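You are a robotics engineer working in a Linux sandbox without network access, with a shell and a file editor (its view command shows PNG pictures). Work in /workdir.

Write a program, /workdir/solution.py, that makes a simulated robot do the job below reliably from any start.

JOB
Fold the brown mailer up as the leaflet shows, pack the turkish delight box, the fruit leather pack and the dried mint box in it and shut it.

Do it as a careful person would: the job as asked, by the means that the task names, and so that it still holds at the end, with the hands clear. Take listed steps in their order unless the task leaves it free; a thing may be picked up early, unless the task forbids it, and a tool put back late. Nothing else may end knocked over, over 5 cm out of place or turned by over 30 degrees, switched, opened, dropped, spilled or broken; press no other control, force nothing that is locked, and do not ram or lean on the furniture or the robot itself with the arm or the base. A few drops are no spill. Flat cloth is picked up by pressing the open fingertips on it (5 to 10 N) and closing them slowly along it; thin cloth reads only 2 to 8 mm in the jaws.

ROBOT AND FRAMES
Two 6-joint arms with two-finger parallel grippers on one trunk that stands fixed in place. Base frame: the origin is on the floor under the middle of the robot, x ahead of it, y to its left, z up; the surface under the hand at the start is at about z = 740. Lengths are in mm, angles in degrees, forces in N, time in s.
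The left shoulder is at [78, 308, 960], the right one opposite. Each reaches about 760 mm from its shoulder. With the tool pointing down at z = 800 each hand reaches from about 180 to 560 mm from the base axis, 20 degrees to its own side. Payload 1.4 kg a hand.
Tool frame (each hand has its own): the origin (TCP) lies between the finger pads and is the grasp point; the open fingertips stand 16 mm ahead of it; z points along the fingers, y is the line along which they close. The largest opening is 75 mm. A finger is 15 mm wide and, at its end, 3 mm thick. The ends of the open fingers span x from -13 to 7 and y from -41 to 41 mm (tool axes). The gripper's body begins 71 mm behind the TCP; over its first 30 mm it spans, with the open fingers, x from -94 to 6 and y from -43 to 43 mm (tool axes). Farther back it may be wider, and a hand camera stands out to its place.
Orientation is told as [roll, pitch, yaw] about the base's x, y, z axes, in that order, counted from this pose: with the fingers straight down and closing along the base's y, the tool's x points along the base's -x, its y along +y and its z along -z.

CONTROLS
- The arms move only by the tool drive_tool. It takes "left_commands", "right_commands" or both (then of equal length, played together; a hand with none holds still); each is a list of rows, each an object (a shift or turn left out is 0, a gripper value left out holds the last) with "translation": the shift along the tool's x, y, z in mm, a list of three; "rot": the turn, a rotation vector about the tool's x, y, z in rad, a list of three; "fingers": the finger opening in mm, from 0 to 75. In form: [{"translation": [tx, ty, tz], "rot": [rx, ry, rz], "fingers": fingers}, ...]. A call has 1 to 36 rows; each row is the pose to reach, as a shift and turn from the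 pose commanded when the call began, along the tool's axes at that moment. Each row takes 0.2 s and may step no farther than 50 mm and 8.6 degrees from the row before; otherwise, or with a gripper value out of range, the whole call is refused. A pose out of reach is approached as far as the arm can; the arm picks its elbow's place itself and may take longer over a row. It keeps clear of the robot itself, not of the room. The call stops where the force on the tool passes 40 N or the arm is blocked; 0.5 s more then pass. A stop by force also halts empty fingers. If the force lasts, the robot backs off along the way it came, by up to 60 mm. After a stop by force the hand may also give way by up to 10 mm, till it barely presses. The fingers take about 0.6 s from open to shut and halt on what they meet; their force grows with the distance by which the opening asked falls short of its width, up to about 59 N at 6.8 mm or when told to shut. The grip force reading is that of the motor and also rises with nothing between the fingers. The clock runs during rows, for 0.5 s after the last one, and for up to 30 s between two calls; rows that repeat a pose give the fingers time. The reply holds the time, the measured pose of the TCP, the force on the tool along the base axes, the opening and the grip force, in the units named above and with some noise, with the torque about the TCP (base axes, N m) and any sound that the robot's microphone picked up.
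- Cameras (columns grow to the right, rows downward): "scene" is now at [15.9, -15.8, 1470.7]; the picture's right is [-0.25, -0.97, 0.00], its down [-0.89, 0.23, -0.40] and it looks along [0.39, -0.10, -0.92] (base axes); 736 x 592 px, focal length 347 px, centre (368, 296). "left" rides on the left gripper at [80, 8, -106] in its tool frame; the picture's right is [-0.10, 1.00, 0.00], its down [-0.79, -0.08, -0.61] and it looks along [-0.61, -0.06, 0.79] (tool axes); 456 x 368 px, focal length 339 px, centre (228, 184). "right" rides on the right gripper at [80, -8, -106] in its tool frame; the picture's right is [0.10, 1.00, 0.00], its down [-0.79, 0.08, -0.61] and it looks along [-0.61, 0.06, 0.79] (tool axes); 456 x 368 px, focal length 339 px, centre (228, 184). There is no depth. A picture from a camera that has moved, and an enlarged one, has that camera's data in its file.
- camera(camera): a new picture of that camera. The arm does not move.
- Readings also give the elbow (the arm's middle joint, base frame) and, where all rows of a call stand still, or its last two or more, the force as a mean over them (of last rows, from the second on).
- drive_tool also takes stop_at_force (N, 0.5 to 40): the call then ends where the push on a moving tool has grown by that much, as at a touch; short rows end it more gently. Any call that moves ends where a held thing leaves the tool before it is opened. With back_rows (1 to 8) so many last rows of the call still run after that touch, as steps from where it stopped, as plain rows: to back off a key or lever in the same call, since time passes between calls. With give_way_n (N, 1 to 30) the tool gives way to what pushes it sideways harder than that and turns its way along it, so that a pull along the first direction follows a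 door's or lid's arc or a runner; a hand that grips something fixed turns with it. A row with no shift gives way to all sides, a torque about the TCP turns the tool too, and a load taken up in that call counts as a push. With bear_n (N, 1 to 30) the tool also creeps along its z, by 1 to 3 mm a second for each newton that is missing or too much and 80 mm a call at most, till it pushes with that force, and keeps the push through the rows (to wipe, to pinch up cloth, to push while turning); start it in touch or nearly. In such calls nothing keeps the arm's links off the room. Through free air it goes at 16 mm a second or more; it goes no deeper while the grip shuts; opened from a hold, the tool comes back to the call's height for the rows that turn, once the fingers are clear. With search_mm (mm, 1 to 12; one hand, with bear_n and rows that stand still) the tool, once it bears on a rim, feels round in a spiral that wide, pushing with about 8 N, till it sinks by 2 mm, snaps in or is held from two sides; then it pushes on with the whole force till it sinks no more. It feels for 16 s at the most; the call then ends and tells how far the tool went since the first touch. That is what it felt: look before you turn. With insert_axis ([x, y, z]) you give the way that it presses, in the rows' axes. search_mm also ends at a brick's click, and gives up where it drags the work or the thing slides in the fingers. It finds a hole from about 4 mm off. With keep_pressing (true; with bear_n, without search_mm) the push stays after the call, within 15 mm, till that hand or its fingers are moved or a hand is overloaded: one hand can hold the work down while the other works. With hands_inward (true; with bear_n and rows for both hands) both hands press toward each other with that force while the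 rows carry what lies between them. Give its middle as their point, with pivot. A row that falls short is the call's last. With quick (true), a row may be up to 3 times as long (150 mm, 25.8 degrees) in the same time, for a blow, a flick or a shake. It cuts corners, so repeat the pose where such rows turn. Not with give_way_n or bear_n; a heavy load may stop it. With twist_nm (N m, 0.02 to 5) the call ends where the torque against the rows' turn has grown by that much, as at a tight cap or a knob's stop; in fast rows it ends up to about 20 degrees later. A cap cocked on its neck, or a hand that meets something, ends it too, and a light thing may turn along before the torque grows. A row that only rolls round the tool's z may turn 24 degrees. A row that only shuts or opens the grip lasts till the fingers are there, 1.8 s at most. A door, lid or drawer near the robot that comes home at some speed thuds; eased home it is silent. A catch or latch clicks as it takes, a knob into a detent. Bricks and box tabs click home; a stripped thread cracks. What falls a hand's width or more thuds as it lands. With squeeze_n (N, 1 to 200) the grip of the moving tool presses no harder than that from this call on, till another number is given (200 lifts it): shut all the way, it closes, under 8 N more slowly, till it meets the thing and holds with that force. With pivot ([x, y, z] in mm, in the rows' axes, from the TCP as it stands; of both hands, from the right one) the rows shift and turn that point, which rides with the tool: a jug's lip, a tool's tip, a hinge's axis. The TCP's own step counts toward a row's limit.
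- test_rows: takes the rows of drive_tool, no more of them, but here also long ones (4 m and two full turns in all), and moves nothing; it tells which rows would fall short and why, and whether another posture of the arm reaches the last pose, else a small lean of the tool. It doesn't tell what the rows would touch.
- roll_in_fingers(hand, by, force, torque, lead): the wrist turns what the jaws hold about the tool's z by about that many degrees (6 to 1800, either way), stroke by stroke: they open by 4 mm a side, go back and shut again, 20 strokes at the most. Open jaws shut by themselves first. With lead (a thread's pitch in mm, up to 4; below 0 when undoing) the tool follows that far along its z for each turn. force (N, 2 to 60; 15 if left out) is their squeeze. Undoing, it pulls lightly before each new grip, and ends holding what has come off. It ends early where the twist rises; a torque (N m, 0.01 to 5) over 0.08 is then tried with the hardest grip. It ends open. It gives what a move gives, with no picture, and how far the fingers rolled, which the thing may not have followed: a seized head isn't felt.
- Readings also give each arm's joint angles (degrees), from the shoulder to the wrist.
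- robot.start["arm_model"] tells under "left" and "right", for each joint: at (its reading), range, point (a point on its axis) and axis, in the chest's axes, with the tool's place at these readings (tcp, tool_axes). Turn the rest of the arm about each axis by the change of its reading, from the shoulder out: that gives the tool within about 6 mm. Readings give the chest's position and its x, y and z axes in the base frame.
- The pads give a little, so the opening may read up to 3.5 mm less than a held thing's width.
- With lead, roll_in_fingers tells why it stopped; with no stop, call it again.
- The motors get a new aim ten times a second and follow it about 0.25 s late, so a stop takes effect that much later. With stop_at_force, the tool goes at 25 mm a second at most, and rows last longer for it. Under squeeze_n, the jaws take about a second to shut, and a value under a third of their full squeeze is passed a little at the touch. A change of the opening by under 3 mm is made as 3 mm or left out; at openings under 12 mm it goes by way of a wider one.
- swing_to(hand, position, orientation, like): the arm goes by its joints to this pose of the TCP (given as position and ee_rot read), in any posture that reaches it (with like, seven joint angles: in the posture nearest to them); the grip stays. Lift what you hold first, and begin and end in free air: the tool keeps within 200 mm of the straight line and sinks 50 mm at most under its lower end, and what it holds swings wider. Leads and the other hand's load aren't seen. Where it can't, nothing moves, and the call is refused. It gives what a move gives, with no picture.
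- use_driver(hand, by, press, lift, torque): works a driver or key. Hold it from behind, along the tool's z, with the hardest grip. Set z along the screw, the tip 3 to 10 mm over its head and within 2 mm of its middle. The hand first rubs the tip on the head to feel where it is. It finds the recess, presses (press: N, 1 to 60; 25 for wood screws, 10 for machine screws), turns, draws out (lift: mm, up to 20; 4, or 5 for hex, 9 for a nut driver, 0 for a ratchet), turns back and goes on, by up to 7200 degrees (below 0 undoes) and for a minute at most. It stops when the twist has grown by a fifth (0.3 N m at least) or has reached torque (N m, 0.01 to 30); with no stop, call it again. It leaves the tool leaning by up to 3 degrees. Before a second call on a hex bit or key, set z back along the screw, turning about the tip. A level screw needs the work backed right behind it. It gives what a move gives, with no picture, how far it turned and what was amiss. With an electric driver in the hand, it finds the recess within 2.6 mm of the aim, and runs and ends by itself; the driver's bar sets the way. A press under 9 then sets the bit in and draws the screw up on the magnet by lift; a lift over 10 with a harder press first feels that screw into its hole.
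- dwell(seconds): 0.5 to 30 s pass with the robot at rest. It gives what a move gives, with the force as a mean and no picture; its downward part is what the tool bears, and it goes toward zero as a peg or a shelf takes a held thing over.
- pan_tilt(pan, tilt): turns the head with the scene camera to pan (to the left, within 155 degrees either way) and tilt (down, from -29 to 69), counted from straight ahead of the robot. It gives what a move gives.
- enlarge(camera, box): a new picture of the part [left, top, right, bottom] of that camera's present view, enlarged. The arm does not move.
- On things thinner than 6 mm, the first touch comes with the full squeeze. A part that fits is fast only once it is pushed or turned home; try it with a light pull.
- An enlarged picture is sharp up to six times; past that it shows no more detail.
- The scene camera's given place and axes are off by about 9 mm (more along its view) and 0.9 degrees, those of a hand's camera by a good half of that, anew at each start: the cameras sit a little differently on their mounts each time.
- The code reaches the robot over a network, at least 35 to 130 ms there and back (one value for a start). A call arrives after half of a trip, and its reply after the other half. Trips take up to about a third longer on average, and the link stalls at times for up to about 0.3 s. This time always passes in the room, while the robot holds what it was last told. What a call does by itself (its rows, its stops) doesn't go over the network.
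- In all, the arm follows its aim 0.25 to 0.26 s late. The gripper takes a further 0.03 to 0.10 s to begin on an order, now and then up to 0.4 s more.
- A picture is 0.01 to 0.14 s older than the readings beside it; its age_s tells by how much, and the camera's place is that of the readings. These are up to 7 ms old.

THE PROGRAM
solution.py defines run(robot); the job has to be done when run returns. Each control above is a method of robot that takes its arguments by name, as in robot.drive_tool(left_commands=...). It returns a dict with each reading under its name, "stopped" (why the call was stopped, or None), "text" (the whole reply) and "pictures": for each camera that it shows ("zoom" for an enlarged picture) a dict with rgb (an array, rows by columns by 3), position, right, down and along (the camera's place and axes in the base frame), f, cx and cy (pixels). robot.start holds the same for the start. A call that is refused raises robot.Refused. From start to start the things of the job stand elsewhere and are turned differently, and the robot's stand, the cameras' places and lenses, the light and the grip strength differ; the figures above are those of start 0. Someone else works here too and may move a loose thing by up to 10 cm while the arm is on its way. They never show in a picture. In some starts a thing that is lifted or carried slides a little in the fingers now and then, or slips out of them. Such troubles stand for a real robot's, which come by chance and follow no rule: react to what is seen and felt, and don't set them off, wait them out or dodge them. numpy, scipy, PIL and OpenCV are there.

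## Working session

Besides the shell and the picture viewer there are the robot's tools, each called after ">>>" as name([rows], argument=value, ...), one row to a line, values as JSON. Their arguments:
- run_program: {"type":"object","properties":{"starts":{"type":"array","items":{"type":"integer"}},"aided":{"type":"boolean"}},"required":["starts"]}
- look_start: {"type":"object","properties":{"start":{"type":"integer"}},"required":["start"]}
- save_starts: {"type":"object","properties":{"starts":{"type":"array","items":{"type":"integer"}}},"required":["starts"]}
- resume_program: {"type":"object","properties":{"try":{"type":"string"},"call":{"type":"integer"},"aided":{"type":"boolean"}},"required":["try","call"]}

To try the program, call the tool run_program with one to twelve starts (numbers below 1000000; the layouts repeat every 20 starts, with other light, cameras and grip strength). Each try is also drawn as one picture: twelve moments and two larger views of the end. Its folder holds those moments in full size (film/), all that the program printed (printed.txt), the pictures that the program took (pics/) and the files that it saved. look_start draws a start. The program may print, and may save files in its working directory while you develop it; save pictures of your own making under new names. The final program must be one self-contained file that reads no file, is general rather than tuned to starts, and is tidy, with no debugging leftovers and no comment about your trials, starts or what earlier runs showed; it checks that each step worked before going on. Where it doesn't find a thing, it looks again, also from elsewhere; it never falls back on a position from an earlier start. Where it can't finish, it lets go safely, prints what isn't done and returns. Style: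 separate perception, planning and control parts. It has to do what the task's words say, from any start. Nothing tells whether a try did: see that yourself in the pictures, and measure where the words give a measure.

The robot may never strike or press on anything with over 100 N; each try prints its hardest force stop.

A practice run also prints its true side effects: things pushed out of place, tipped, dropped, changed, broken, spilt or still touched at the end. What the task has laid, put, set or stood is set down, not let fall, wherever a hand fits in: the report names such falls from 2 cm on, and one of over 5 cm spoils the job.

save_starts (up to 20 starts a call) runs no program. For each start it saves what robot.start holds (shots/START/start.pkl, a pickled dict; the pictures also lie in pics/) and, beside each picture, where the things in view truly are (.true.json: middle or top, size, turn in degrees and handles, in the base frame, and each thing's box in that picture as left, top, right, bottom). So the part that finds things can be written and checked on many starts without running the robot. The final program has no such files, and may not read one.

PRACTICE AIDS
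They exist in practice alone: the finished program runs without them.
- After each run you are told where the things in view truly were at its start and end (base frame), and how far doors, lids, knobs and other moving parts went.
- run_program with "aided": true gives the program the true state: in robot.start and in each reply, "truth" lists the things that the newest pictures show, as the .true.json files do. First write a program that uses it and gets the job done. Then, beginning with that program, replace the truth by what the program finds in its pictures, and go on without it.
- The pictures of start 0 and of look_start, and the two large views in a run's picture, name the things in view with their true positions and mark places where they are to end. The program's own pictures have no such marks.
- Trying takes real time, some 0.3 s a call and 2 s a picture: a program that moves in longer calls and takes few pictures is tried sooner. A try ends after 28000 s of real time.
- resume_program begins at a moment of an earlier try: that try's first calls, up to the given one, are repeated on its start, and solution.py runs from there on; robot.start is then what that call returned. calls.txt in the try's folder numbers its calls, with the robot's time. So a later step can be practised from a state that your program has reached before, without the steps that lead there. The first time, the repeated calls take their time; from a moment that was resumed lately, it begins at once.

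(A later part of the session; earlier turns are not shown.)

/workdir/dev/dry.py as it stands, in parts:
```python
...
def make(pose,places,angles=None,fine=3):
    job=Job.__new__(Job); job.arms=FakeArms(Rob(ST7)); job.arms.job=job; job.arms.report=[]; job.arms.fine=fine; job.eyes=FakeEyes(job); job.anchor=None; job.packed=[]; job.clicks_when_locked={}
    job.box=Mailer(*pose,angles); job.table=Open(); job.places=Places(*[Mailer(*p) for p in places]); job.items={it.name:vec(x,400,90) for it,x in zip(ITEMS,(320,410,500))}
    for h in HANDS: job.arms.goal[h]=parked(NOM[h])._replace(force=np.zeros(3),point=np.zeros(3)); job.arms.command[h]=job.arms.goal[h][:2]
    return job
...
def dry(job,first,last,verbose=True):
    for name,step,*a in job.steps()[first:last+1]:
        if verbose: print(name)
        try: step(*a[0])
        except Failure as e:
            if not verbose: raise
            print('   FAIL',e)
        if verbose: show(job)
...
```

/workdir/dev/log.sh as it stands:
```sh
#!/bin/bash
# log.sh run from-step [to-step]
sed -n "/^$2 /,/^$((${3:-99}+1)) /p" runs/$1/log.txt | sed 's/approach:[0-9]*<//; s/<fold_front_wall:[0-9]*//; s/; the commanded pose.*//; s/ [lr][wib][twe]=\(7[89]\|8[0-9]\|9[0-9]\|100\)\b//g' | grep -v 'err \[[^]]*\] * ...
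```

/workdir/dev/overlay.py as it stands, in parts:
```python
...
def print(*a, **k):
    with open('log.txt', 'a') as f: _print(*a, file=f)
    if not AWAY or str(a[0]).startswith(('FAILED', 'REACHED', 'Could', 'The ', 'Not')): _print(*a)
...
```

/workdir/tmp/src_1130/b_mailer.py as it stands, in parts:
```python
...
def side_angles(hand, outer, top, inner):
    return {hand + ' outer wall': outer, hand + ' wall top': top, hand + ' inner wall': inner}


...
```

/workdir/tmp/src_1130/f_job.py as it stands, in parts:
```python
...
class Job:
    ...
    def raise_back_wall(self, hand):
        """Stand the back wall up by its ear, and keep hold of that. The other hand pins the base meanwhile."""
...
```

View /workdir/runs/129_start134/film.png

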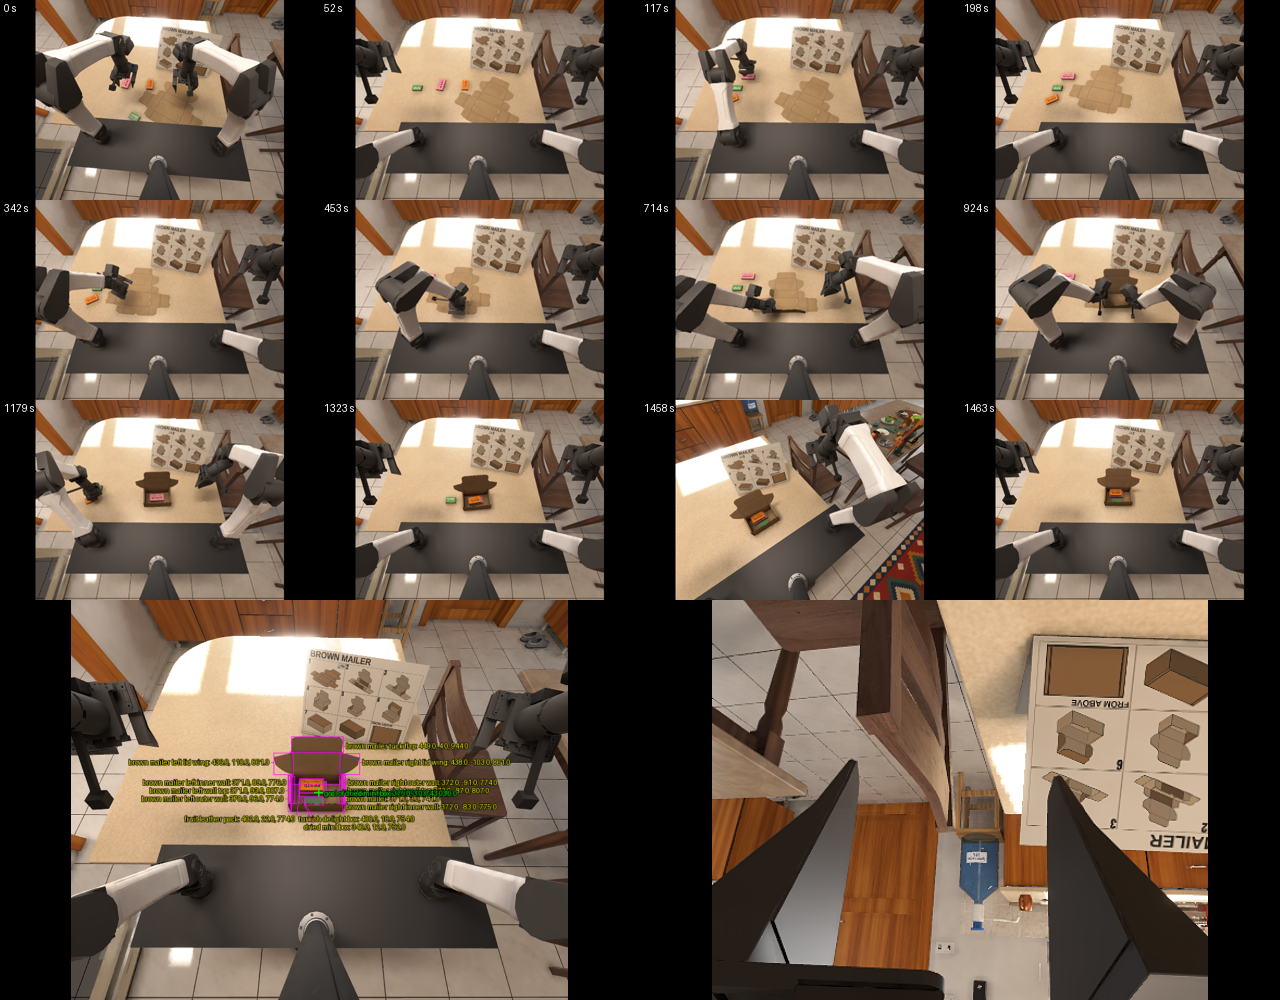

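```bash
cd /workdir; cat tmp/t.py; ls runs/129_start121/pics | awk -F_ '$1>455' | tr '\n' ' '; sed -n '/^def find_item/,/^def [a-z_]*(/p' src/d_perception.py; sed -n '/^def block/,/^def find_item/p' src/d_perception.py; sed -n '/^class Table/,/^class [A-Z]/p' src/d_perception.py | head -70
```

```text
import sys,cv2,numpy as np
d=sys.argv[1]; cols=int(sys.argv[2]); ims=[cv2.imread(f'/workdir/runs/{d}/pics/{int(n):03d}_zoom.png') for n in sys.argv[3:]]
w=1300//cols; ims=[cv2.resize(i,(w,int(w*i.shape[0]/i.shape[1])),interpolation=cv2.INTER_AREA) for i in ims]; ims=[cv2.resize(i,ims[0].shape[1::-1]) for i in ims]; ims+=[ims[0]*0]*(-len(ims)%cols)
cv2.imwrite('/workdir/tmp/a.png',np.vstack([np.hstack(ims[i:i+cols]) for i in range(0,len(ims),cols)]))
456_zoom.json 456_zoom.png 457_zoom.json 457_zoom.png 459_zoom.json 459_zoom.png 460_zoom.json 460_zoom.png 461_zoom.json 461_zoom.png 462_zoom.json 462_zoom.png 463_zoom.json 463_zoom.png 465_left.json 465_left.png 467_left.json 467_left.png 472_zoom.json 472_zoom.png 473_zoom.json 473_zoom.png 474_zoom.json 474_zoom.png 481_zoom.json 481_zoom.png 483_zoom.json 483_zoom.png 484_zoom.json 484_zoom.png 486_zoom.json 486_zoom.png 487_zoom.json 487_zoom.png 489_left.json 489_left.png 494_zoom.json 494_zoom.png 495_zoom.json 495_zoom.png 496_zoom.json 496_zoom.png 503_zoom.json 503_zoom.png 505_zoom.json 505_zoom.png 506_zoom.json 506_zoom.png 507_zoom.json 507_zoom.png 508_zoom.json 508_zoom.png 511_left.json 511_left.png 513_left.json 513_left.png 518_zoom.json 518_zoom.png 519_zoom.json 519_zoom.png 520_zoom.json 520_zoom.png 533_zoom.json 533_zoom.png 534_zoom.json 534_zoom.png 535_zoom.json 535_zoom.png 536_zoom.json 536_zoom.png 538_left.json 538_left.png 542_scene.json 542_scene.png 546_left.json 546_left.png 552_scene.json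 552_scene.png 554_left.json 554_left.png 559_zoom.json 559_zoom.png 560_zoom.json 560_zoom.png 573_zoom.json 573_zoom.png 574_zoom.json 574_zoom.png 576_scene.json 576_scene.png 577_zoom.json 577_zoom.png 579_scene.json 579_scene.png 581_scene.json 581_scene.png 582_zoom.json 582_zoom.png 584_scene.json 584_scene.png 585_zoom.json 585_zoom.png 588_zoom.json 588_zoom.png 589_zoom.json 589_zoom.png 591_scene.json 591_scene.png 592_zoom.json 592_zoom.png 594_scene.json 594_scene.png 596_scene.json 596_scene.png 597_zoom.json 597_zoom.png 599_scene.json 599_scene.png 600_zoom.json 600_zoom.png 603_zoom.json 603_zoom.png def find_item(view, item, floor=TABLE):
    """The (x, y, yaw) of an item, from the patch of its colour; None if it is not in view."""
    strength = view.tint @ item.tint / (item.tint @ item.tint)
    stray = np.abs(view.tint @ (item.tint[::-1] * [1, -1])) / (item.tint @ item.tint)
    sure, likely = (cv2.morphologyEx(((strength > .5) & (stray < limit) & view.lit).astype(np.uint8), cv2.MORPH_CLOSE, np.ones((5, 5)))
                    for limit in (.15 + .2 * strength, .3 + .5 * strength))
    _, labels, stats, _ = cv2.connectedComponentsWithStats(cv2.morphologyEx(sure, cv2.MORPH_OPEN, np.ones((3, 3))))
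    evidence = np.where(likely, 1., np.where(view.robot, 0., -1.))
    sums = np.pad(evidence.cumsum(1), ((0, 0), (1, 0)))

    def coverage(pose):
        """Coloured less other pixels within the item's silhouette, and the size of that."""
        hull = cv2.convexHull(view.project(block(item, pose, floor)).astype(np.float32))[:, 0]
        rows = np.arange(max(0, np.ceil(hull[:, 1].min())), min(len(sums) - 1, hull[:, 1].max())).astype(int)
        a, b = hull, np.roll(hull, -1, 0)
        share = (rows[:, None] - a[:, 1]) / (b[:, 1] - a[:, 1] + 1e-6)
        cuts = np.where((share >= -1e-3) & (share <= 1.001), a[:, 0] + share * (b[:, 0] - a[:, 0]), np.nan)
        ends = np.clip(np.column_stack([np.nanmin(cuts, 1), np.nanmax(cuts, 1)]) + .5, 0, sums.shape[1] - 1.001)
        whole, part = ends.astype(int), ends % 1
        totals = sums[rows[:, None], whole] * (1 - part) + sums[rows[:, None], whole + 1] * part
        return (totals[:, 1] - totals[:, 0]).sum(), cv2.contourArea(hull)
    best, found = .3, None
    for label in 1 + np.flatnonzero(stats[1:, cv2.CC_STAT_AREA] > 60):
        patch = view.at_height(np.argwhere(labels == label)[:, ::-1], floor + .7 * item.size[2])[:, :2]
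        middle, extent, _ = cv2.minAreaRect(patch.astype(np.float32))
        if not 20 < max(extent) < 1.6 * item.size[0] or not 100 < middle[0] < 850 or abs(middle[1]) > 650:
            continue
        pose = max((vec(*middle, yaw) for yaw in range(0, 180, 15)), key=lambda p: coverage(p)[0])
        for stride in (8, 8, 4, 4, 2, 2, 1, 1):
            pose = max((pose + stride * vec(*d) for d in itertools.product((0, -1, 1), repeat=3)), key=lambda p: coverage(p)[0])
        score, area = coverage(pose)
        if score / area > best:
            best, found = score / area, pose
    return found


def _rims(spacing=5):
def block(item, pose, floor=TABLE):
    """The corners of an item that lies at (x, y, yaw)."""
    corners = np.array([(x, y, z) for z in (0, 1) for x, y in ((-.5, -.5), (.5, -.5), (.5, .5), (-.5, .5))]) * item.size
    return corners @ turn(UP, pose[2]).T + (*pose[:2], floor)


def cells(points):
    """Columns and rows in a map of the table."""
    return ((np.asarray(points)[..., :2] - GRID[0, 0]) / CELL)[..., ::-1]


def covered(outlines):
    """A map of the table in which these convex outlines are filled."""
    area = np.zeros(GRID.shape[:2], np.uint8)
    for outline in outlines:
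        cv2.fillConvexPoly(area, cv2.convexHull(np.round(cells(outline)).astype(np.int32)), 1)
    return area > 0


def distance_to(area):
    """For each cell of a map, how far it lies from the area."""
    return cv2.distanceTransform((~area).astype(np.uint8), cv2.DIST_L2, 5) * CELL


def sample(image, pixels):
    pixels = np.asarray(pixels, np.float32)
    flat = pixels.reshape(-1, pixels.shape[-2], 2)
    found = cv2.remap(image, flat, None, cv2.INTER_LINEAR, borderMode=cv2.BORDER_REPLICATE)
    return found.reshape(pixels.shape[:-1] + image.shape[2:])


class View:
    """A picture and the camera that took it."""

    def __init__(self, picture):
        self.rgb = np.asarray(picture['rgb'], np.float32)
        self.place = np.array(picture['position'], float)
        self.axes = Rotation.from_matrix(np.column_stack([picture[k] for k in ('right', 'down', 'along')])).as_matrix()
        self.f, self.centre = picture['f'], vec(picture['cx'], picture['cy']) - .5
        self.light = np.log(self.rgb.mean(2) + 12)
        smooth = np.log(cv2.GaussianBlur(self.rgb, (0, 0), 1.5) + 3)
        warmth, greenness = smooth[..., 0] - smooth[..., 2], smooth[..., 1] - (smooth[..., 0] + smooth[..., 2]) / 2
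        tan = (warmth > .25) & (np.abs(greenness - .05) < .08) & (self.light > 4.5)
        if not tan.any():
            tan[:] = True
        dark = self.light < np.median(self.light[tan]) - .8
        grey = warmth < np.percentile(warmth[tan], 30) + np.where(dark, .15, -.22)
        colour, table = np.log(cv2.GaussianBlur(self.rgb, (0, 0), .8) + 8), tan & (self.light >= np.median(self.light[tan]))
        tint = -np.diff(colour, axis=2)
        self.tint = tint - np.median(tint[table], 0)
        self.lit = (colour - np.median(colour[table], 0)).max(2) > -.75
        self.robot = cv2.morphologyEx(grey.astype(np.uint8), cv2.MORPH_OPEN, np.ones((5, 5)))
        vivid = cv2.morphologyEx((self.lit & (np.linalg.norm(self.tint, axis=2) > .33)).astype(np.uint8), cv2.MORPH_OPEN, np.ones((3, 3)))
        hidden = self.robot | cv2.dilate(vivid, np.ones((1 + int(self.f / 60),) * 2))
        self.clear = cv2.distanceTransform(np.pad(1 - hidden, 1), cv2.DIST_L2, 3)[1:-1, 1:-1]
        self._blurred = {}

    def blurred(self, blur):
        """The light and its slope, in which the soft borders of shadows count little, and the robot and coloured things not at all."""
        if blur not in self._blurred:
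            light = cv2.GaussianBlur(self.light, (0, 0), blur)
            sharp = light - cv2.GaussianBlur(self.light, (0, 0), 2.5 * blur)
            slope = np.dstack([cv2.Sobel(sharp, cv2.CV_32F, 1, 0), cv2.Sobel(sharp, cv2.CV_32F, 0, 1)]) * (blur / 5)
            slope[self.clear < 2 * blur] = 0
            self._blurred[blur] = light, slope
        return self._blurred[blur]

    def moved(self, rot, shift, pivot=np.zeros(3)):
        """The same picture from a camera that is turned about a pivot and then shifted."""
        view = copy.copy(self)
        view.place, view.axes = rot @ (self.place - pivot) + pivot + shift, rot @ self.axes
        return view

    def project(self, points):
        local = (np.asarray(points) - self.place) @ self.axes
        return self.centre + self.f * local[..., :2] / np.maximum(local[..., 2:], 1)

    def ray(self, pixels):
        flat = (np.asarray(pixels, float) - self.centre) / self.f
        return np.concatenate([flat, np.ones_like(flat[..., :1])], -1) @ self.axes.T

    def at_height(self, pixels, z):
        ray = self.ray(pixels)
        return self.place + ray * ((z - self.place[2]) / np.minimum(ray[..., 2:], -1e-3))

    def from_above(self, image):
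        """An image of this view's size, laid out as a map of the table."""
        return sample(image, self.project(np.dstack([GRID, np.full(GRID.shape[:2], TABLE)])))


def find_item(view, item, floor=TABLE):
class Table:
    """The even surface round the things whose outlines are known: where it ends, and where something else stands on it."""

    def __init__(self, view, known):
        colour = view.from_above(np.log(cv2.GaussianBlur(view.rgb, (0, 0), 1.2) + 12))
        slope = np.hypot(cv2.Sobel(colour, cv2.CV_32F, 1, 0), cv2.Sobel(colour, cv2.CV_32F, 0, 1)).max(2) / 8
        things = distance_to(covered(known)) < 18
        tint = view.from_above(view.tint)
        even = (slope < .025) & (np.abs(tint).max(2) < .2) & ~things
        _, labels = cv2.connectedComponents((distance_to(~even) > 6).astype(np.uint8), connectivity=4)
        parts = [labels == n for n in np.unique(labels[distance_to(things) < 30]) if n > 0]
        parts = [(np.percentile(colour[part].mean(1), 70), part) for part in parts
                 if np.count_nonzero(part) > 300 and np.abs(np.median(tint[part], 0)).max() < .07]
        if not parts:
            raise Failure('the table is not in view')
        area = np.any([part for light, part in parts if light > max(p[0] for p in parts) - .35], 0)
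        self._inside = distance_to(~covered([GRID[area]])) + 6
        other = (distance_to((distance_to(area) < 10) | things) > 24) & (GRID[..., 0] > 480)
        self._free = distance_to(other) - distance_to(~other) - 24

    def inside(self, points):
        """How far the points lie, at the least, inside the table's edge."""
        return sample(self._inside, cells(points).reshape(-1, 2)).min()

    def free(self, points):
        """How far the points lie, at the least, from what stands at the back."""
        return sample(self._free, cells(points).reshape(-1, 2)).min()


class Outline:
```

```bash
cd /workdir; python3 tmp/t.py 129_start121 3 520 534 560 574 603 588
```

```text
(no output)
```

View /workdir/tmp/a.png

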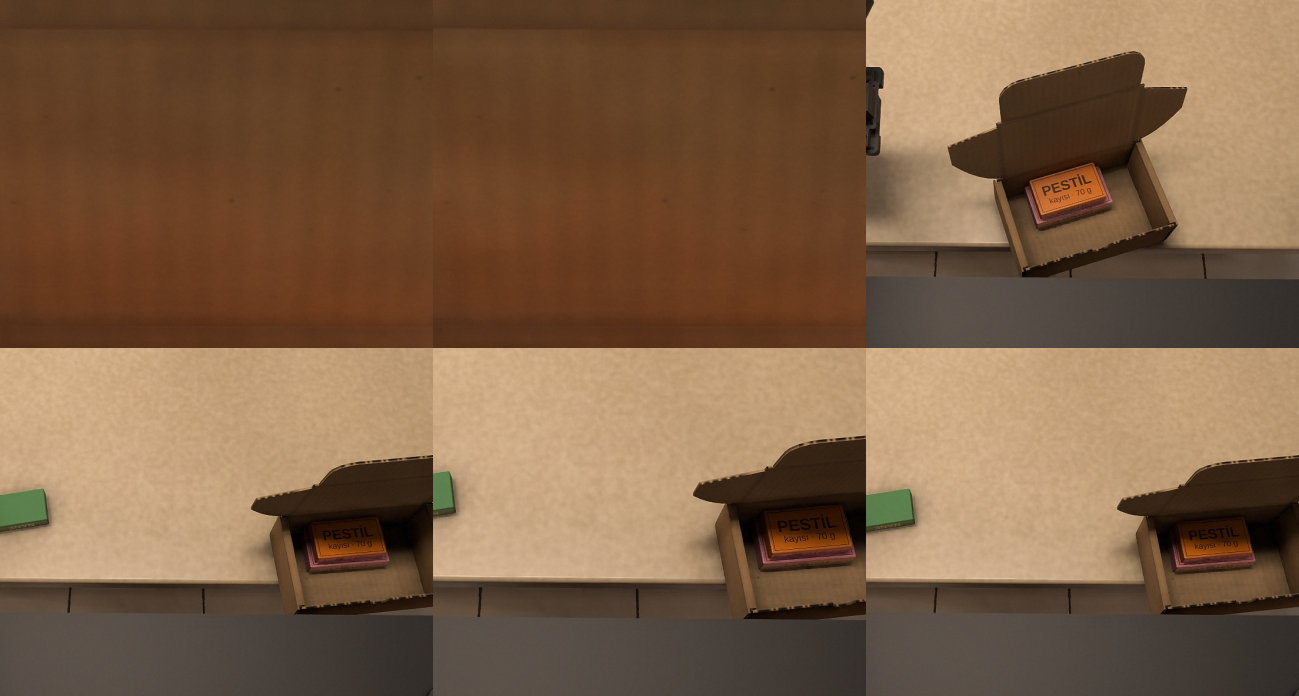

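```bash
cd /workdir; python3 - <<'E'
import cv2,numpy as np,json
d='runs/129_start121/pics/'
names=['494_zoom','518_zoom','533_zoom','536_zoom','538_left','542_scene']
ims=[cv2.resize(cv2.imread(d+n+'.png'),(433,346),interpolation=cv2.INTER_AREA) for n in names]
cv2.imwrite('tmp/a.png',np.vstack([np.hstack(ims[:3]),np.hstack(ims[3:])]))
E
sed -n '486,520p' runs/129_start121/calls.txt | tr '\n' ';'
```

```text
486 1143.7 s enlarge;487 1147.4 s drive_tool;488 1147.5 s camera;489 1151.0 s drive_tool;490 1152.0 s pan_tilt;491 1152.1 s camera;492 1157.3 s drive_tool;493 1158.1 s swing_to;494 1159.2 s drive_tool;495 1159.3 s camera;496 1161.8 s drive_tool;497 1175.4 s drive_tool;498 1182.1 s drive_tool;499 1186.9 s drive_tool;500 1188.0 s pan_tilt;501 1188.1 s camera;502 1193.2 s drive_tool;503 1193.3 s camera;504 1195.8 s drive_tool;505 1200.0 s drive_tool;506 1201.2 s drive_tool;507 1203.6 s drive_tool;508 1203.6 s enlarge;509 1210.2 s enlarge;510 1214.9 s drive_tool;511 1215.7 s swing_to;512 1216.5 s swing_to;513 1219.0 s drive_tool;514 1219.8 s swing_to;515 1221.0 s drive_tool;516 1222.2 s drive_tool;517 1223.3 s drive_tool;518 1224.9 s drive_tool;519 1229.9 s drive_tool;520 1233.0 s drive_tool;
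```

View /workdir/tmp/a.png

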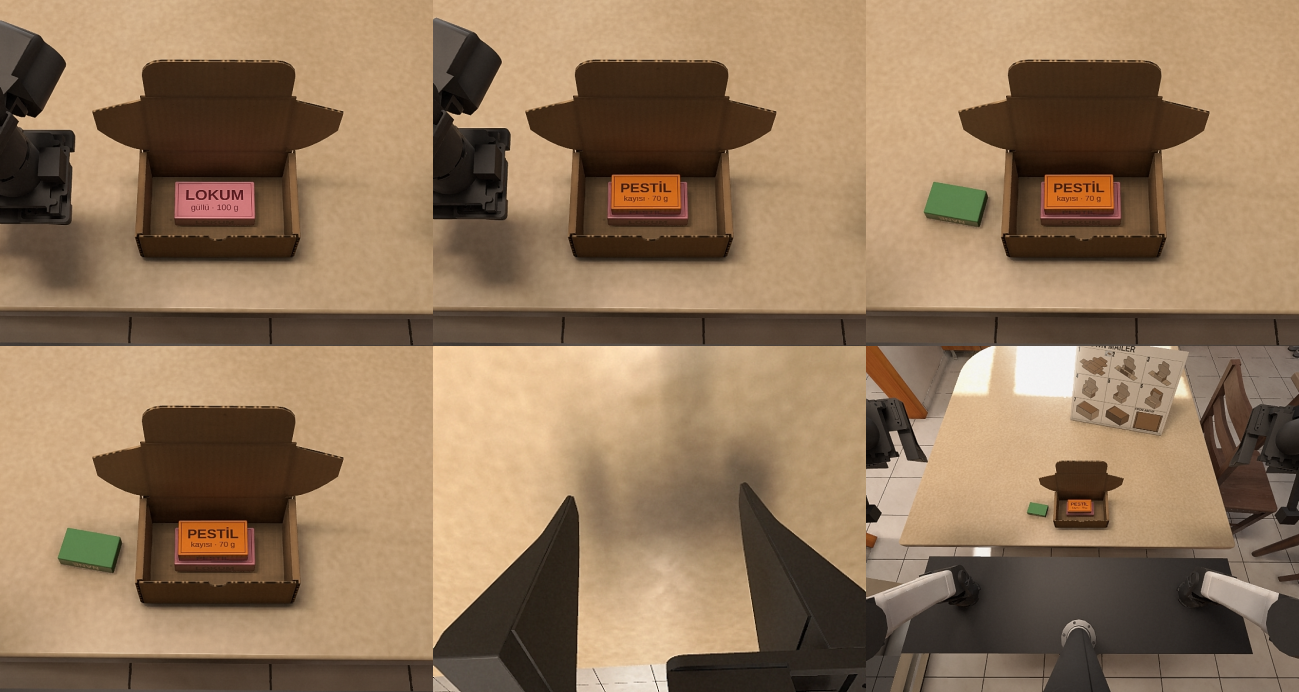

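```bash
cd /workdir; cat dev/load.py; cat dev/dry.py | head -60; grep -n "^   \(left\|right\)" runs/129_start*/log.txt | cut -c1-170; dev/log.sh 129_start138 16 | head -20
```

```text
import glob,pickle,json,sys,time
for _f in sorted(glob.glob('/workdir/src/*.py')): exec(compile(open(_f).read(),_f,'exec'))
np.set_printoptions(precision=1, suppress=True, linewidth=200)
def tile(ims,cols,size=None,name='/workdir/tmp/a.png'):
    size=size or ims[0].shape[1::-1]
    ims=[cv2.resize(np.ascontiguousarray(i).astype(np.uint8),size,interpolation=cv2.INTER_AREA) for i in ims]; ims+=[ims[0]*0]*(-len(ims)%cols)
    cv2.imwrite(name,np.vstack([np.hstack(ims[i:i+cols]) for i in range(0,len(ims),cols)])[:,:,::-1])
def draw(view,box):
    im=view.rgb.astype(np.uint8).copy(); im[view.clear==0]//=2; o=Outline(view,box)
    for p,t,g in zip(o.pixels(view,box),o.on_table,o.groove): cv2.circle(im,(int(p[0]*8),int(p[1]*8)),10,(0,0,255) if g else (255,0,0) if t else (0,255,0),-1,cv2.LINE_AA,3)
    return im
def shot(k):
    return pickle.load(open(f'/workdir/shots/{k}/start.pkl','rb')),{t['name']:t for t in json.load(open(f'/workdir/shots/{k}/pics/000_scene.true.json'))['things']}
"""dry run of the job with an ideal world: reach, arm-arm gap, trunk, table and card clearance"""
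exec(open('/workdir/dev/load.py').read())
from scipy.spatial import cKDTree
import warnings; warnings.simplefilter('ignore')
_s=open('/workdir/dev/shape.py').read().split('\n',1)[1]
_s=_s.replace("q=inverse(hand,tip,rot)","q=NOM[hand].inverse(tip,rot)").replace("shoulder(hand)","NOM[hand].shoulder"); NOM={h:Linkage(h) for h in HANDS}; exec(_s)
def _fill(p,d=6):
    o=p.outline; lo,hi=o.min(0),o.max(0); G=np.stack(np.meshgrid(np.arange(lo[0],hi[0],d),np.arange(lo[1],hi[1],d),[0.]),-1).reshape(-1,3); G=list(G[inside(o,G)>0])
    for a,b in zip(o,np.roll(o,-1,0)): G+=list(np.linspace(a,b,int(np.linalg.norm(b-a)/4)+2))
    return np.array(G)
FILL={n:_fill(p) for n,p in PANELS.items()}
class Rob:
    def __init__(s,st): s.start=dict(st)
    def drive_tool(s,**k): return dict(s.start,stopped=None,text='')
    dwell=drive_tool
class Any(float):
    __lt__=__gt__=__le__=__ge__=lambda s,o: True
class FakeArms(Arms):
    job=None; report=None; fine=3; cards=True
    def joints(s,h): return s.linkage[h].solve(s.goal[h]) if hasattr(s,'goal') else s.motors(h)
    def width(s,h):
        f=sys._getframe(1); n=f.f_code.co_name
        if n in('grip','set_down'): return f.f_locals['item'].size[1]-1
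        if n in ('check_held','holding'): return 50.
        if n=='lever_front_wall': return 60.
        return 9. if n=='roll_side' else max(2,s.goal[h].grip) if hasattr(s,'goal') else 75
    def move(s,paths,step=35,rest=0,may_stop=False,**o):
        aims={h:s._aims(h,s._steps(h,p,step)) for h,p in paths.items()}; n=max(len(a) for a in aims.values()); R={}
        def note(k,v,*w):
            if v<R.get(k,(1e9,))[0]: R[k]=(round(v),*w)
        st=[]; f=sys._getframe(1)
        while f and f.f_code.co_name not in('attempt','dry','<module>'): st.append(f'{f.f_code.co_name}:{f.f_lineno}'); f=f.f_back
        free=st[0].split(':')[0] in('travel','withdraw','park'); box=s.job.box
        if free and box is not None and s.cards and not any('scoop_in' in x for x in st): card={k:box.on(k,FILL[k]) for k in PANELS}
        else: card={}
        for i in sorted(set(list(range(0,n,s.fine))+[n-1])):
            cur={h:(aims[h][min(i,len(aims[h])-1)] if h in aims else (*s.command[h],s.goal[h])) for h in HANDS}
            P={h:parts(h,c[0],c[1],c[2].grip) for h,c in cur.items()}; g=gap(P['left'],P['right'])
            if len(g)>1: note('ARMS',g[0]-(20 if 'fore' in g or 'j4' in g else 0),*g[1:],f'{i}/{n}')
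            for h in aims:
                for k,Q in P[h].items():
                    if k!='fore': note('PLATE',np.hypot(np.maximum(Q[:,0]-150,0),np.maximum(abs(Q[:,2]-885)-15,0)).min(),h,k,f'{i}/{n}')
                w=cur[h][2]; q=s.linkage[h].solve(w); tip,rot,_=s.linkage[h].forward(q); note('LEAN',-np.linalg.norm(spin_of(rot.T@w.rot)),h,f'{i}/{n}')
                m=np.minimum(q-JOINT_RANGE[:,0],JOINT_RANGE[:,1]-q); note('JOINT',m.min(),h,int(m.argmin()+1))
                for k,Q in parts(h,tip,rot,w.grip).items():
                    if k!='fing': note('TABLE',Q[:,2].min()-740,h,k,f'{i}/{n}')
                    if card and k not in('fore','j4'):
                        t=cKDTree(Q)
                        for c,X in card.items(): note('CARD',min(99,t.query(X,distance_upper_bound=30)[0].min()-1.5),h,k,c,f'{i}/{n}')
        s.report.append((st,R))
        super().move(paths,step,rest,**o); s.clicks+=2*('roll_side' in st[0])
LIMIT=dict(ARMS=22,PLATE=22,TABLE=12,LEAN=-1.5,CARD=5)
class FakeEyes:
    def close_up(s,*a): return None
    def __init__(s,job): s.job=job; s.sightings={h:[] for h in HANDS}
    def mailer(s, box, panels, *a, **k): return box
    def blank(s): return s.job.box
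    def level_head(s,b): return b
    def sight_blank(s,h,b): s.sightings[h].append(0); return np.zeros(9)
    def item(s,it): return s.job.items[it.name]
runs/129_start120/log.txt:11:   left 9 [-1.  -0.7  1.  -2.2  0.7 -2.6] [-6.7 -4.8  1.2] [-0.6 -0.3  0.2]
runs/129_start120/log.txt:12:   right 9 [-0.2 -0.1  0.4  1.2 -0.5  1.4] [10.  -0.1 -1.2] [ 0.2 -0.4 -0. ]
runs/129_start121/log.txt:12:   left 9 [-0.3  0.6  0.1 -1.1  0.9 -3.2] [ 0.1 -2.9  4.1] [ 0.4 -0.7 -0. ]
runs/129_start121/log.txt:13:   right 9 [-0.4 -0.3  0.6 -0.  -0.6 -2.7] [ 8.3  2.1 -0.1] [ 0.1 -0.6 -0. ]
runs/129_start122/log.txt:10:   left 9 [0.4 0.6 0.3 2.1 0.9 1.1] [ 7.5 -6.5  2. ] [ 0.3 -0.2  0.1]
runs/129_start122/log.txt:11:   right 8 [-1.1 -0.1  1.3  0.1 -0.5 -0.5] [-0.5 -6.6  3.3] [ 0.3  0.1 -0.1]
runs/129_start125/log.txt:10:   left 9 [-0.7  1.3 -0.8 -1.2 -0.3 -1.4] [-7.8  3.5  5.1] [-0.8 -0.5 -0.1]
runs/129_start125/log.txt:11:   right 9 [-0.7 -0.4  0.9 -4.8 -0.5  4.6] [-13.9   1.8   4.3] [-0.4 -0.   0.2]
runs/129_start126/log.txt:12:   left 9 [-0.2  0.4 -0.2  3.7  1.5  2.1] [20.1  1.8 -1.8] [ 0.4 -0.2 -0.1]
runs/129_start126/log.txt:13:   right 9 [ 0.2 -0.8  1.1 -0.3  0.7 -1.4] [12.4  0.8 -0.1] [-0.2  0.  -0.1]
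runs/129_start127/log.txt:10:   left 9 [-0.2  0.2  1.1 -0.7  0.6  1.3] [-0.2  2.9  4.8] [-0.1  0.  -0.1]
runs/129_start127/log.txt:11:   right 9 [-0.6 -0.8  1.  -0.6 -1.   0.6] [-1.4  2.2 -0.1] [-0.   0.4  0. ]
runs/129_start130/log.txt:13:   left 9 [-1.5  1.1 -0.3 -0.1  0.  -3.1] [-2.4 -0.6  3.7] [-0.  -0.2  0.1]
runs/129_start130/log.txt:14:   right 9 [ 0.5 -1.2  1.2  2.5  0.4  1.4] [23.3  3.5 -4.6] [-0.3 -0.3 -0.3]
runs/129_start131/log.txt:11:   left 9 [-0.9  0.3  0.3 -2.5 -0.2 -1.1] [-1.3  4.8  4.8] [ 0.1 -0.6  0.1]
runs/129_start131/log.txt:12:   right 9 [-0.  -0.8  1.5  0.6 -0.   1. ] [22.   4.6  0.7] [0.2 0.4 0. ]
runs/129_start134/log.txt:14:   left 9 [ 0.7 -0.2  0.5 -1.3  2.1 -0.4] [  5.4 -10.6   2.8] [-0.4  0.2  0.1]
runs/129_start134/log.txt:15:   right 9 [-0.6 -0.   0.4  4.   1.4  0.6] [19.  -7.7 -3.3] [-0.  -0.2  0.1]
runs/129_start137/log.txt:11:   left 9 [-1.1  0.9 -1.2 -4.4 -2.2  1.9] [-14.7   8.8   3.1] [-0.5  0.  -0. ]
runs/129_start137/log.txt:12:   right 9 [ 0.4 -0.9  0.6  0.5 -0.1 -3.4] [17.9  1.4 -2.4] [ 0.1 -0.6 -0.3]
runs/129_start138/log.txt:11:   left 9 [-0.2 -0.3  1.  -3.1  1.3 -0.3] [ 3.5 -3.5  4.2] [-0.1  0.2  0.1]
runs/129_start138/log.txt:12:   right 9 [-0.8  0.1  0.3  0.6 -0.9 -5.4] [15.2  1.5 -0.9] [ 0.5 -0.1 -0.3]
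runs/129_start143/log.txt:11:   left 9 [-0.  -0.7  1.4  2.8 -0.9 -1.4] [26.2  0.   0.4] [-0.4  0.4  0.2]
runs/129_start143/log.txt:12:   right 9 [-0.3  0.6  0.2 -1.1  1.4 -3.5] [1.3 1.3 3.4] [0.5 0.3 0.1]
16 fold the left wing t=1343
  [540] pinch:1438<hold:1464 [376.4  -6.8 -94.3] t0 lid=-1 tuck=3? err [1.5 0.8 0.7] lid+1 tuck+0
  [544] hold:1466<fold_wing:1926 [377.4  -6.8 -93.3] t0 lid=-1 tuck=3? err [ 1.6  0.7 -0.2] lid+1 tuck+0
  [548] fold_wing:1928 [377.4  -6.8 -93.3] t0 lid=-1 tuck=3? llw=0? err [ 1.4  0.7 -0.2] lid+1 tuck+0 llw+0
  [558] fold_wing:1936 [377.4  -6.8 -94.3] t0 lid=3? tuck=1 llw=68 err [1.  0.6 0.9] lid-0 tuck+0 llw+2
  [570] fold_wing:1948 [377.3  -7.8 -94.3] t0 lid=-1 tuck=2? llw=96? err [1.1 1.3 0.6] lid+1 tuck+0 llw+0
17 fold the right wing t=1414
  [576] unhold:1485<hold:1463 [377.3  -7.8 -94.3] t0 F=89? lid=1? tuck=2? err [1.1 1.1 0.6] lid+0 tuck+0 F+0
  [580] pinch:1438<hold:1464 [377.3  -7.8 -94.3] t0 lid=-1 tuck=2? err [1.1 0.9 0.5] lid+1 tuck+0
  [584] hold:1466<fold_wing:1926 [377.3  -7.8 -94.3] t0 lid=-1 tuck=2? err [1.5 0.8 0.2] lid+1 tuck+0
  [588] hold:1470<fold_wing:1926 [380.4   4.1 -90.3] t0 lid=-1 tuck=1? err [1.2 0.9 0.3] lid+1 tuck+0
  [592] fold_wing:1928 [380.4   4.1 -90.3] t0 lid=-1 tuck=2? rlw=3? err [1.2 0.7 0.3] lid+1 tuck+0 rlw+0
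  [602] fold_wing:1936 [380.4   3.1 -90.3] t0 lid=4? tuck=1 rlw=69 err [1.1 1.4 0.3] lid-1 tuck-1 rlw+2
Could not fold the right wing: [421. -49. 862.] is out of reach of the right hand.
  [617]  [380.4   4.1 -90.3] t0 lid=1? tuck=1 rlw=69 err [1.4 0.7 0. ] lid+0 tuck+1 rlw-1
  [619] pinch:1438<hold:1464 [380.4   4.1 -90.3] t0 lid=-0 tuck=1 err [1.2 0.2 0.2] lid+1 tuck+0
  [623] hold:1466<fold_wing:1926 [379.4   4.2 -90.3] t0 lid=-0 tuck=1? err [1.  0.5 0.3] lid+1 tuck+0
  [627] fold_wing:1928 [379.4   4.2 -90.3] t0 lid=-0 tuck=1? rlw=68? err [0.9 0.4 0.3] lid+1 tuck+0 rlw+0
Could not fold the right wing: [422. -49. 863.] is out of reach of the right hand.
  [641]  [379.4   4.2 -90.3] t0 lid=0? tuck=1 rlw=69 err [0.8 0.5 0.2] lid+0 tuck+1 rlw-1
```

```bash
cd /workdir; sed -n '61,200p' dev/dry.py; cat dev/shape.py; dev/log.sh 129_start143 10 | head -30; dev/log.sh 129_start131 10 10 | grep SHORT; grep -h SHORT runs/129_start*/log.txt | awk '{print $3, $4}' | sort | uniq -c
```

```text
    def from_hand(s,h): return s.job
class Open:
    inside=free=lambda s,p: 99.
ST7=shot(7)[0]
def make(pose,places,angles=None,fine=3):
    job=Job.__new__(Job); job.arms=FakeArms(Rob(ST7)); job.arms.job=job; job.arms.report=[]; job.arms.fine=fine; job.eyes=FakeEyes(job); job.anchor=None; job.packed=[]; job.clicks_when_locked={}
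    job.box=Mailer(*pose,angles); job.table=Open(); job.places=Places(*[Mailer(*p) for p in places]); job.items={it.name:vec(x,400,90) for it,x in zip(ITEMS,(320,410,500))}
    for h in HANDS: job.arms.goal[h]=parked(NOM[h])._replace(force=np.zeros(3),point=np.zeros(3)); job.arms.command[h]=job.arms.goal[h][:2]
    return job
_N=[0]
def find_item(job,it,floor=0):
    if job is None:
        _N[0]+=1; return None if _N[0]%2 else vec(385,0,0)
    return job.items[it.name].copy()
def peek(*a,**k): pass
def show(job):
    for st,R in job.arms.report:
        bad=[f'{k} {" ".join(map(str,v))}' for k,v in R.items() if k in LIMIT and v[0]<LIMIT[k]]
        if bad: print('   ','<'.join(st),'|',' | '.join(bad))
    job.arms.report.clear()
def dry(job,first,last,verbose=True):
    for name,step,*a in job.steps()[first:last+1]:
        if verbose: print(name)
        try: step(*a[0])
        except Failure as e:
            if not verbose: raise
            print('   FAIL',e)
        if verbose: show(job)
if __name__=='__main__':
    P=eval(sys.argv[1]); dry(make(P[0],P),int(sys.argv[2]),int(sys.argv[3]))
exec(open('/workdir/dev/c_control.py').read())
from scipy.spatial import cKDTree
def _box(x0,x1,y0,y1,z0,z1,d=8):
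    g=[np.linspace(a,b,max(2,int((b-a)/d)+1)) for a,b in ((x0,x1),(y0,y1),(z0,z1))]
    P=np.stack(np.meshgrid(*g,indexing='ij'),-1).reshape(-1,3)
    k=(P[:,0]==x0)|(P[:,0]==x1)|(P[:,1]==y0)|(P[:,1]==y1)|(P[:,2]==z0)|(P[:,2]==z1)
    return P[k]
def _cyl(a,b,r,d=9):
    L=np.linalg.norm(b-a); e=(b-a)/L; p=unit(np.cross(e,[.3,.5,.81])); q=np.cross(e,p); out=[]
    for t in np.linspace(0,L,int(L/d)+2):
        for rr in ((r,r*.6,r*.2) if t in (0,L) else (r,)):
            an=np.linspace(0,2*np.pi,max(3,int(2*np.pi*rr/d)),endpoint=False)
            out.append(a+t*e+rr*(np.outer(np.cos(an),p)+np.outer(np.sin(an),q)))
    return np.vstack(out)
def fingers(grip=0):
    out=[]
    for z in np.r_[np.arange(16,-20,-3),np.arange(-20,-72,-6)]:
        d=16-z; x0=np.interp(d,[0,10,30,87],[-5,-11,-28,-84]); th=np.interp(d,[0,40,87],[3,13,38])
        for x in np.linspace(x0,6,max(3,int((6-x0)/5))):
            for s in (-1,1):
                out+=[(x,s*(grip/2+th),z)]+([(x,s*grip/2,z)] if grip else [])
        for y in np.linspace(0,th,max(2,int(th/5)+1))[:-1]:
            for s in (-1,1): out+=[(x0,s*(grip/2+y),z),(6,s*(grip/2+y),z)]
    return np.array(out)
PLATE=_box(-94,6,-43,43,-92,-71); CYL=_cyl(vec(-44,0,-92),vec(-44,0,-195),29)
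def parts(hand,tip,rot,grip=0):
    s=SIDE[hand]; q=inverse(hand,tip,rot); tcp=tip-rot@TIP; T=lambda P: tcp+P@rot.T
    out,across=vec(cos(s*q[0]),sin(s*q[0]),0),vec(-sin(s*q[0]),cos(s*q[0]),0)
    link=lambda d: sin(d)*out+cos(d)*UP
    elbow=shoulder(hand)+20*out+UPPER_ARM*link(q[1]); pitch=elbow+FOREARM*link(q[1]+q[2]-ELBOW_BEND); last=link(q[1]+q[2]+q[3]); wrist=pitch+WRIST_LINK*last; x0=np.cross(across,last)
    cy=-8*s
    return {'fing':T(fingers(grip)),'plate':T(PLATE),'cyl':T(CYL),'cam':T(np.vstack([_box(72,98,cy-13,cy+13,-128,-102),_cyl(vec(-15,cy,-130),vec(80,cy,-118),6)])),
      'j5':_cyl(wrist-25*x0,wrist-80*x0,31),'j4':_cyl(pitch-35*across,pitch+35*across,33),'fore':_cyl(pitch,elbow,32,14)}
def gap(a,b):
    best=(1e9,)
    for n,P in a.items():
        t=cKDTree(P)
        for m,Q in b.items():
            d=t.query(Q,distance_upper_bound=min(best[0],200))[0].min()
            if d<best[0]: best=(d,n,m)
    return best
10 lock the right side t=735
  [293] unhold:1485<raise_back_wall:1834 [322.5 -43.6 -92.6] t0 F=86 err [1.9 1.8 0.2] F-1
   SHORT 313 unpin:1496<raise_back_wall:1851 right  row 2 (row 2: the arm would meet the other arm; short by 14.0 mm and 2.0 degrees)
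   SHORT 315 unpin:1496<raise_back_wall:1851 right  row 1 (row 1: the arm would meet the other arm; short by 29.0 mm and 5.0 degrees)
   SHORT 317 unpin:1496<raise_back_wall:1851 right  row 1 (row 1: the arm would meet the other arm; short by 24.0 mm and 2.0 degrees)
   SHORT 319 unpin:1496<raise_back_wall:1851 right  row 1 (row 1: the arm would meet the other arm; short by 23.0 mm and 2.0 degrees)
   SHORT 321 unpin:1496<raise_back_wall:1851 right  row 1 (row 1: the arm would meet the other arm; short by 23.0 mm and 2.0 degrees)
   SHORT 323 unpin:1496<raise_back_wall:1851 right  row 1 (row 1: the arm would meet the other arm; short by 24.0 mm and 2.0 degrees)
Could not lock the right side: right hand out of reach, approached as far as the arm can: row 1 (row 1: the arm would meet the other arm; short by 24.0 mm and 2.0 degrees
  [335]  [374.9  -1.2 -90.6] t29 B=-3? row=48 riw=24 BAD [6.8 0.7 0.2] row+5 riw+6 B+0
Could not lock the right side: the mailer is not seen clearly.
  [358]  [373.9  -2.1 -90.6] t28 B=-3? row=47 riw=24 BAD [ 6.4  1.7 -0.2] row+8 riw+4 B+0
Could not lock the right side: the mailer is not seen clearly.
Could not lock the right side: the mailer is not seen clearly.
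   SHORT 302 unpin:1496<raise_back_wall:1851 right  row 2 (row 2: the arm would meet the other arm; short by 7.0 mm and 1.0 degrees)
   SHORT 304 unpin:1496<raise_back_wall:1851 right  row 1 (row 1: the arm would meet the other arm; short by 24.0 mm and 4.0 degrees)
   SHORT 306 unpin:1496<raise_back_wall:1851 right  row 2 (row 2: the arm would meet the other arm; short by 23.0 mm and 3.0 degrees)
     10 unpin:1496<raise_back_wall:1851 right
```

```bash
cd /workdir; time python3 dev/dry.py "[(362,-80,-90),(355,0,-90),(364,0,-90),(385,0,-90)]" 4 19 2>&1 | cut -c1-200; dev/log.sh 129_start143 9 10 | head -12 | cut -c1-150;  dev/log.sh 129_start131 10 10 | cut -c1-150; grep places runs/129_start1{31,43}/log.txt | cut -c1-150
```

```text
fold the front wall
fold the left front ear
fold the left back ear
fold the right front ear
fold the right back ear
crease the right side
lock the right side
crease the left side
lock the left side
pack the turkish delight box
pack the fruit leather pack
pack the dried mint box
fold the left wing
fold the right wing
fold the tuck flap
    carry:143<fold_flap:652 | LEAN -5 right 7/8
shut the lid
    travel:60<approach:67<tuck_flap:666<shut_lid:685 | LEAN -4 right 15/16
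    tuck_flap:668<shut_lid:685 | LEAN -2 right 0/3
9 crease the right side t=690
  [289] crease_side:1827 [321.5 -41.6 -92.6] t0 row=50 riw=24 BAD [1.9 0.9 0.4] row-8 riw+14
10 lock the right side t=735
  [293] unhold:1485<raise_back_wall:1834 [322.5 -43.6 -92.6] t0 F=86 err [1.9 1.8 0.2] F-1
   SHORT 313 unpin:1496<raise_back_wall:1851 right  row 2 (row 2: the arm would meet the other arm; short by 14.0 mm and 2.0 degrees)
   SHORT 315 unpin:1496<raise_back_wall:1851 right  row 1 (row 1: the arm would meet the other arm; short by 29.0 mm and 5.0 degrees)
   SHORT 317 unpin:1496<raise_back_wall:1851 right  row 1 (row 1: the arm would meet the other arm; short by 24.0 mm and 2.0 degrees)
   SHORT 319 unpin:1496<raise_back_wall:1851 right  row 1 (row 1: the arm would meet the other arm; short by 23.0 mm and 2.0 degrees)
   SHORT 321 unpin:1496<raise_back_wall:1851 right  row 1 (row 1: the arm would meet the other arm; short by 23.0 mm and 2.0 degrees)
   SHORT 323 unpin:1496<raise_back_wall:1851 right  row 1 (row 1: the arm would meet the other arm; short by 24.0 mm and 2.0 degrees)
Could not lock the right side: right hand out of reach, approached as far as the arm can: row 1 (row 1: the arm would meet the other arm; short by 24.
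  [335]  [374.9  -1.2 -90.6] t29 B=-3? row=48 riw=24 BAD [6.8 0.7 0.2] row+5 riw+6 B+0
10 lock the right side t=679
  [282] unhold:1485<raise_back_wall:1834 [351.5  -4.2 -90.4] t0 F=86 err [-0.4 -1.1  0.1] F-1
   SHORT 302 unpin:1496<raise_back_wall:1851 right  row 2 (row 2: the arm would meet the other arm; short by 7.0 mm and 1.0 degrees)
   SHORT 304 unpin:1496<raise_back_wall:1851 right  row 1 (row 1: the arm would meet the other arm; short by 24.0 mm and 4.0 degrees)
   SHORT 306 unpin:1496<raise_back_wall:1851 right  row 2 (row 2: the arm would meet the other arm; short by 23.0 mm and 3.0 degrees)
  [313] lock_side:1902 [352.5  -3.2 -90.4] t0 lid=0 tuck=6? row=44? err [ 0.3 -0.7  0.5] lid-2 tuck+0 row+0
   STOP 318 press_home:1859<roll_side:1879 stopped in row 7 (right hand): the held thing left the tool
    334 heard: click, click
  [343] lock_side:1916 [362.6   1.7 -87.4] t0 lid=-2? tuck=3? row=90 err [-0.1 -0.7  0.1] lid+0 tuck+0 row-1
11 crease the left side t=862
runs/129_start131/log.txt:  places [ 390. -100.  -90.] [355.   0. -90.] [364.   0. -90.] [385.   0. -90.] [531.1  61.   95. ] [417.9 107.6   1. ] [516
runs/129_start143/log.txt:  places [362. 150. -90.] [320. -40. -92.] [364.   0. -90.] [385.   0. -90.] [346.6 323.7  23. ] [289.6 198.6  69. ] [414.2 
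real	0m30.075s
user	0m24.751s
sys	0m0.226s
```

```bash
cd /workdir; cat > tmp/g.py <<'E'
__name__='x'
exec(open('/workdir/dev/dry.py').read())
P=[(362,-80,-90),(355,0,-90),(364,0,-90),(385,0,-90)]
job=make(P[1],P,{'front wall':86,'left front ear':81,'right front ear':81,'left back ear':72,'right back ear':72,**side_angles('right',49,4,30)},fine=1)
job.raise_back_wall('left')
for st,R in job.arms.report: print('<'.join(st), R.get('ARMS'), R.get('PLATE'), R.get('JOINT'), R.get('CARD'))
E
python3 tmp/g.py; sed -n '296,326p' runs/129_start143/calls.txt | tr '\n' ';'; ls runs/129_start143/film
```

```text
travel:60<approach:67<pin:180<raise_back_wall:526 None (67, 'right', 'cam', '16/20') (20, 'right', 4) (17, 'right', 'fing', 'base', '19/20')
pin:181<raise_back_wall:526 None (74, 'right', 'cam', '4/5') (64, 'right', 3) None
travel:60<approach:67<pinch:129<raise_back_wall:529 (97, 'fing', 'j5', '16/17') (226, 'left', 'cam', '16/17') (12, 'left', 4) (27, 'left', 'fing', 'left back ear', '16/17')
pinch:131<raise_back_wall:529 (90, 'fing', 'plate', '2/6') (215, 'left', 'cam', '5/6') (22, 'left', 4) None
carry:143<raise_back_wall:530 (65, 'plate', 'plate', '2/3') (217, 'left', 'cam', '0/3') (12, 'left', 4) None
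carry:143<raise_back_wall:531 (35, 'j5', 'j5', '6/8') (88, 'left', 'cam', '7/8') (25, 'left', 4) None
carry:143<raise_back_wall:533 (42, 'plate', 'j5', '0/4') (44, 'left', 'j4', '3/4') (30, 'left', 3) None
carry:143<raise_back_wall:535 (51, 'plate', 'j5', '1/8') (70, 'left', 'j4', '0/8') (32, 'left', 3) None
release:90<raise_back_wall:536 (76, 'fing', 'j5', '4/8') (102, 'left', 'cam', '7/8') (52, 'left', 3) None
travel:60<approach:67<pinch:129<raise_back_wall:538 (63, 'fing', 'j5', '8/9') (128, 'left', 'cam', '0/9') (4, 'left', 4) (25, 'left', 'fing', 'left back ear', '8/9')
pinch:131<raise_back_wall:538 (59, 'fing', 'j5', '0/6') (196, 'left', 'cam', '2/6') (15, 'left', 4) None
carry:143<raise_back_wall:539 (54, 'plate', 'j5', '1/2') (196, 'left', 'cam', '1/2') (15, 'left', 4) None
carry:143<raise_back_wall:540 (40, 'j5', 'j5', '5/6') (97, 'left', 'cam', '5/6') (25, 'left', 4) None
unpin:187<raise_back_wall:542 (27, 'j5', 'j5', '1/8') (68, 'right', 'cam', '4/8') (50, 'right', 4) None
withdraw:82<unpin:188<raise_back_wall:542 (55, 'j5', 'plate', '0/9') (83, 'right', 'cam', '1/9') (26, 'right', 4) (15, 'right', 'fing', 'right inner wall', '3/9')
carry:143<raise_back_wall:544 None (64, 'left', 'cam', '1/3') (42, 'left', 3) None
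296 764.8 s drive_tool;297 767.8 s drive_tool;298 770.8 s drive_tool;299 771.9 s drive_tool;300 774.1 s drive_tool;301 776.7 s drive_tool;302 776.8 s enlarge;303 779.5 s drive_tool;304 779.5 s enlarge;305 782.0 s drive_tool;306 787.6 s dwell;307 789.9 s drive_tool;308 792.3 s drive_tool;309 794.9 s drive_tool;310 796.9 s drive_tool;311 797.8 s drive_tool;312 799.6 s drive_tool;313 800.6 s drive_tool;314 801.4 s drive_tool;315 802.2 s drive_tool;316 803.3 s drive_tool;317 804.1 s drive_tool;318 805.0 s drive_tool;319 806.2 s drive_tool;320 808.0 s drive_tool;321 811.4 s drive_tool;322 813.9 s drive_tool;323 815.1 s drive_tool;324 817.5 s drive_tool;325 820.3 s drive_tool;326 823.1 s drive_tool;00_0s.png
01_48s.png
02_113s.png
03_187s.png
04_328s.png
05_544s.png
06_771s.png
07_953s.png
08_966s.png
09_1021s.png
10_1104s.png
11_1190s.png
```

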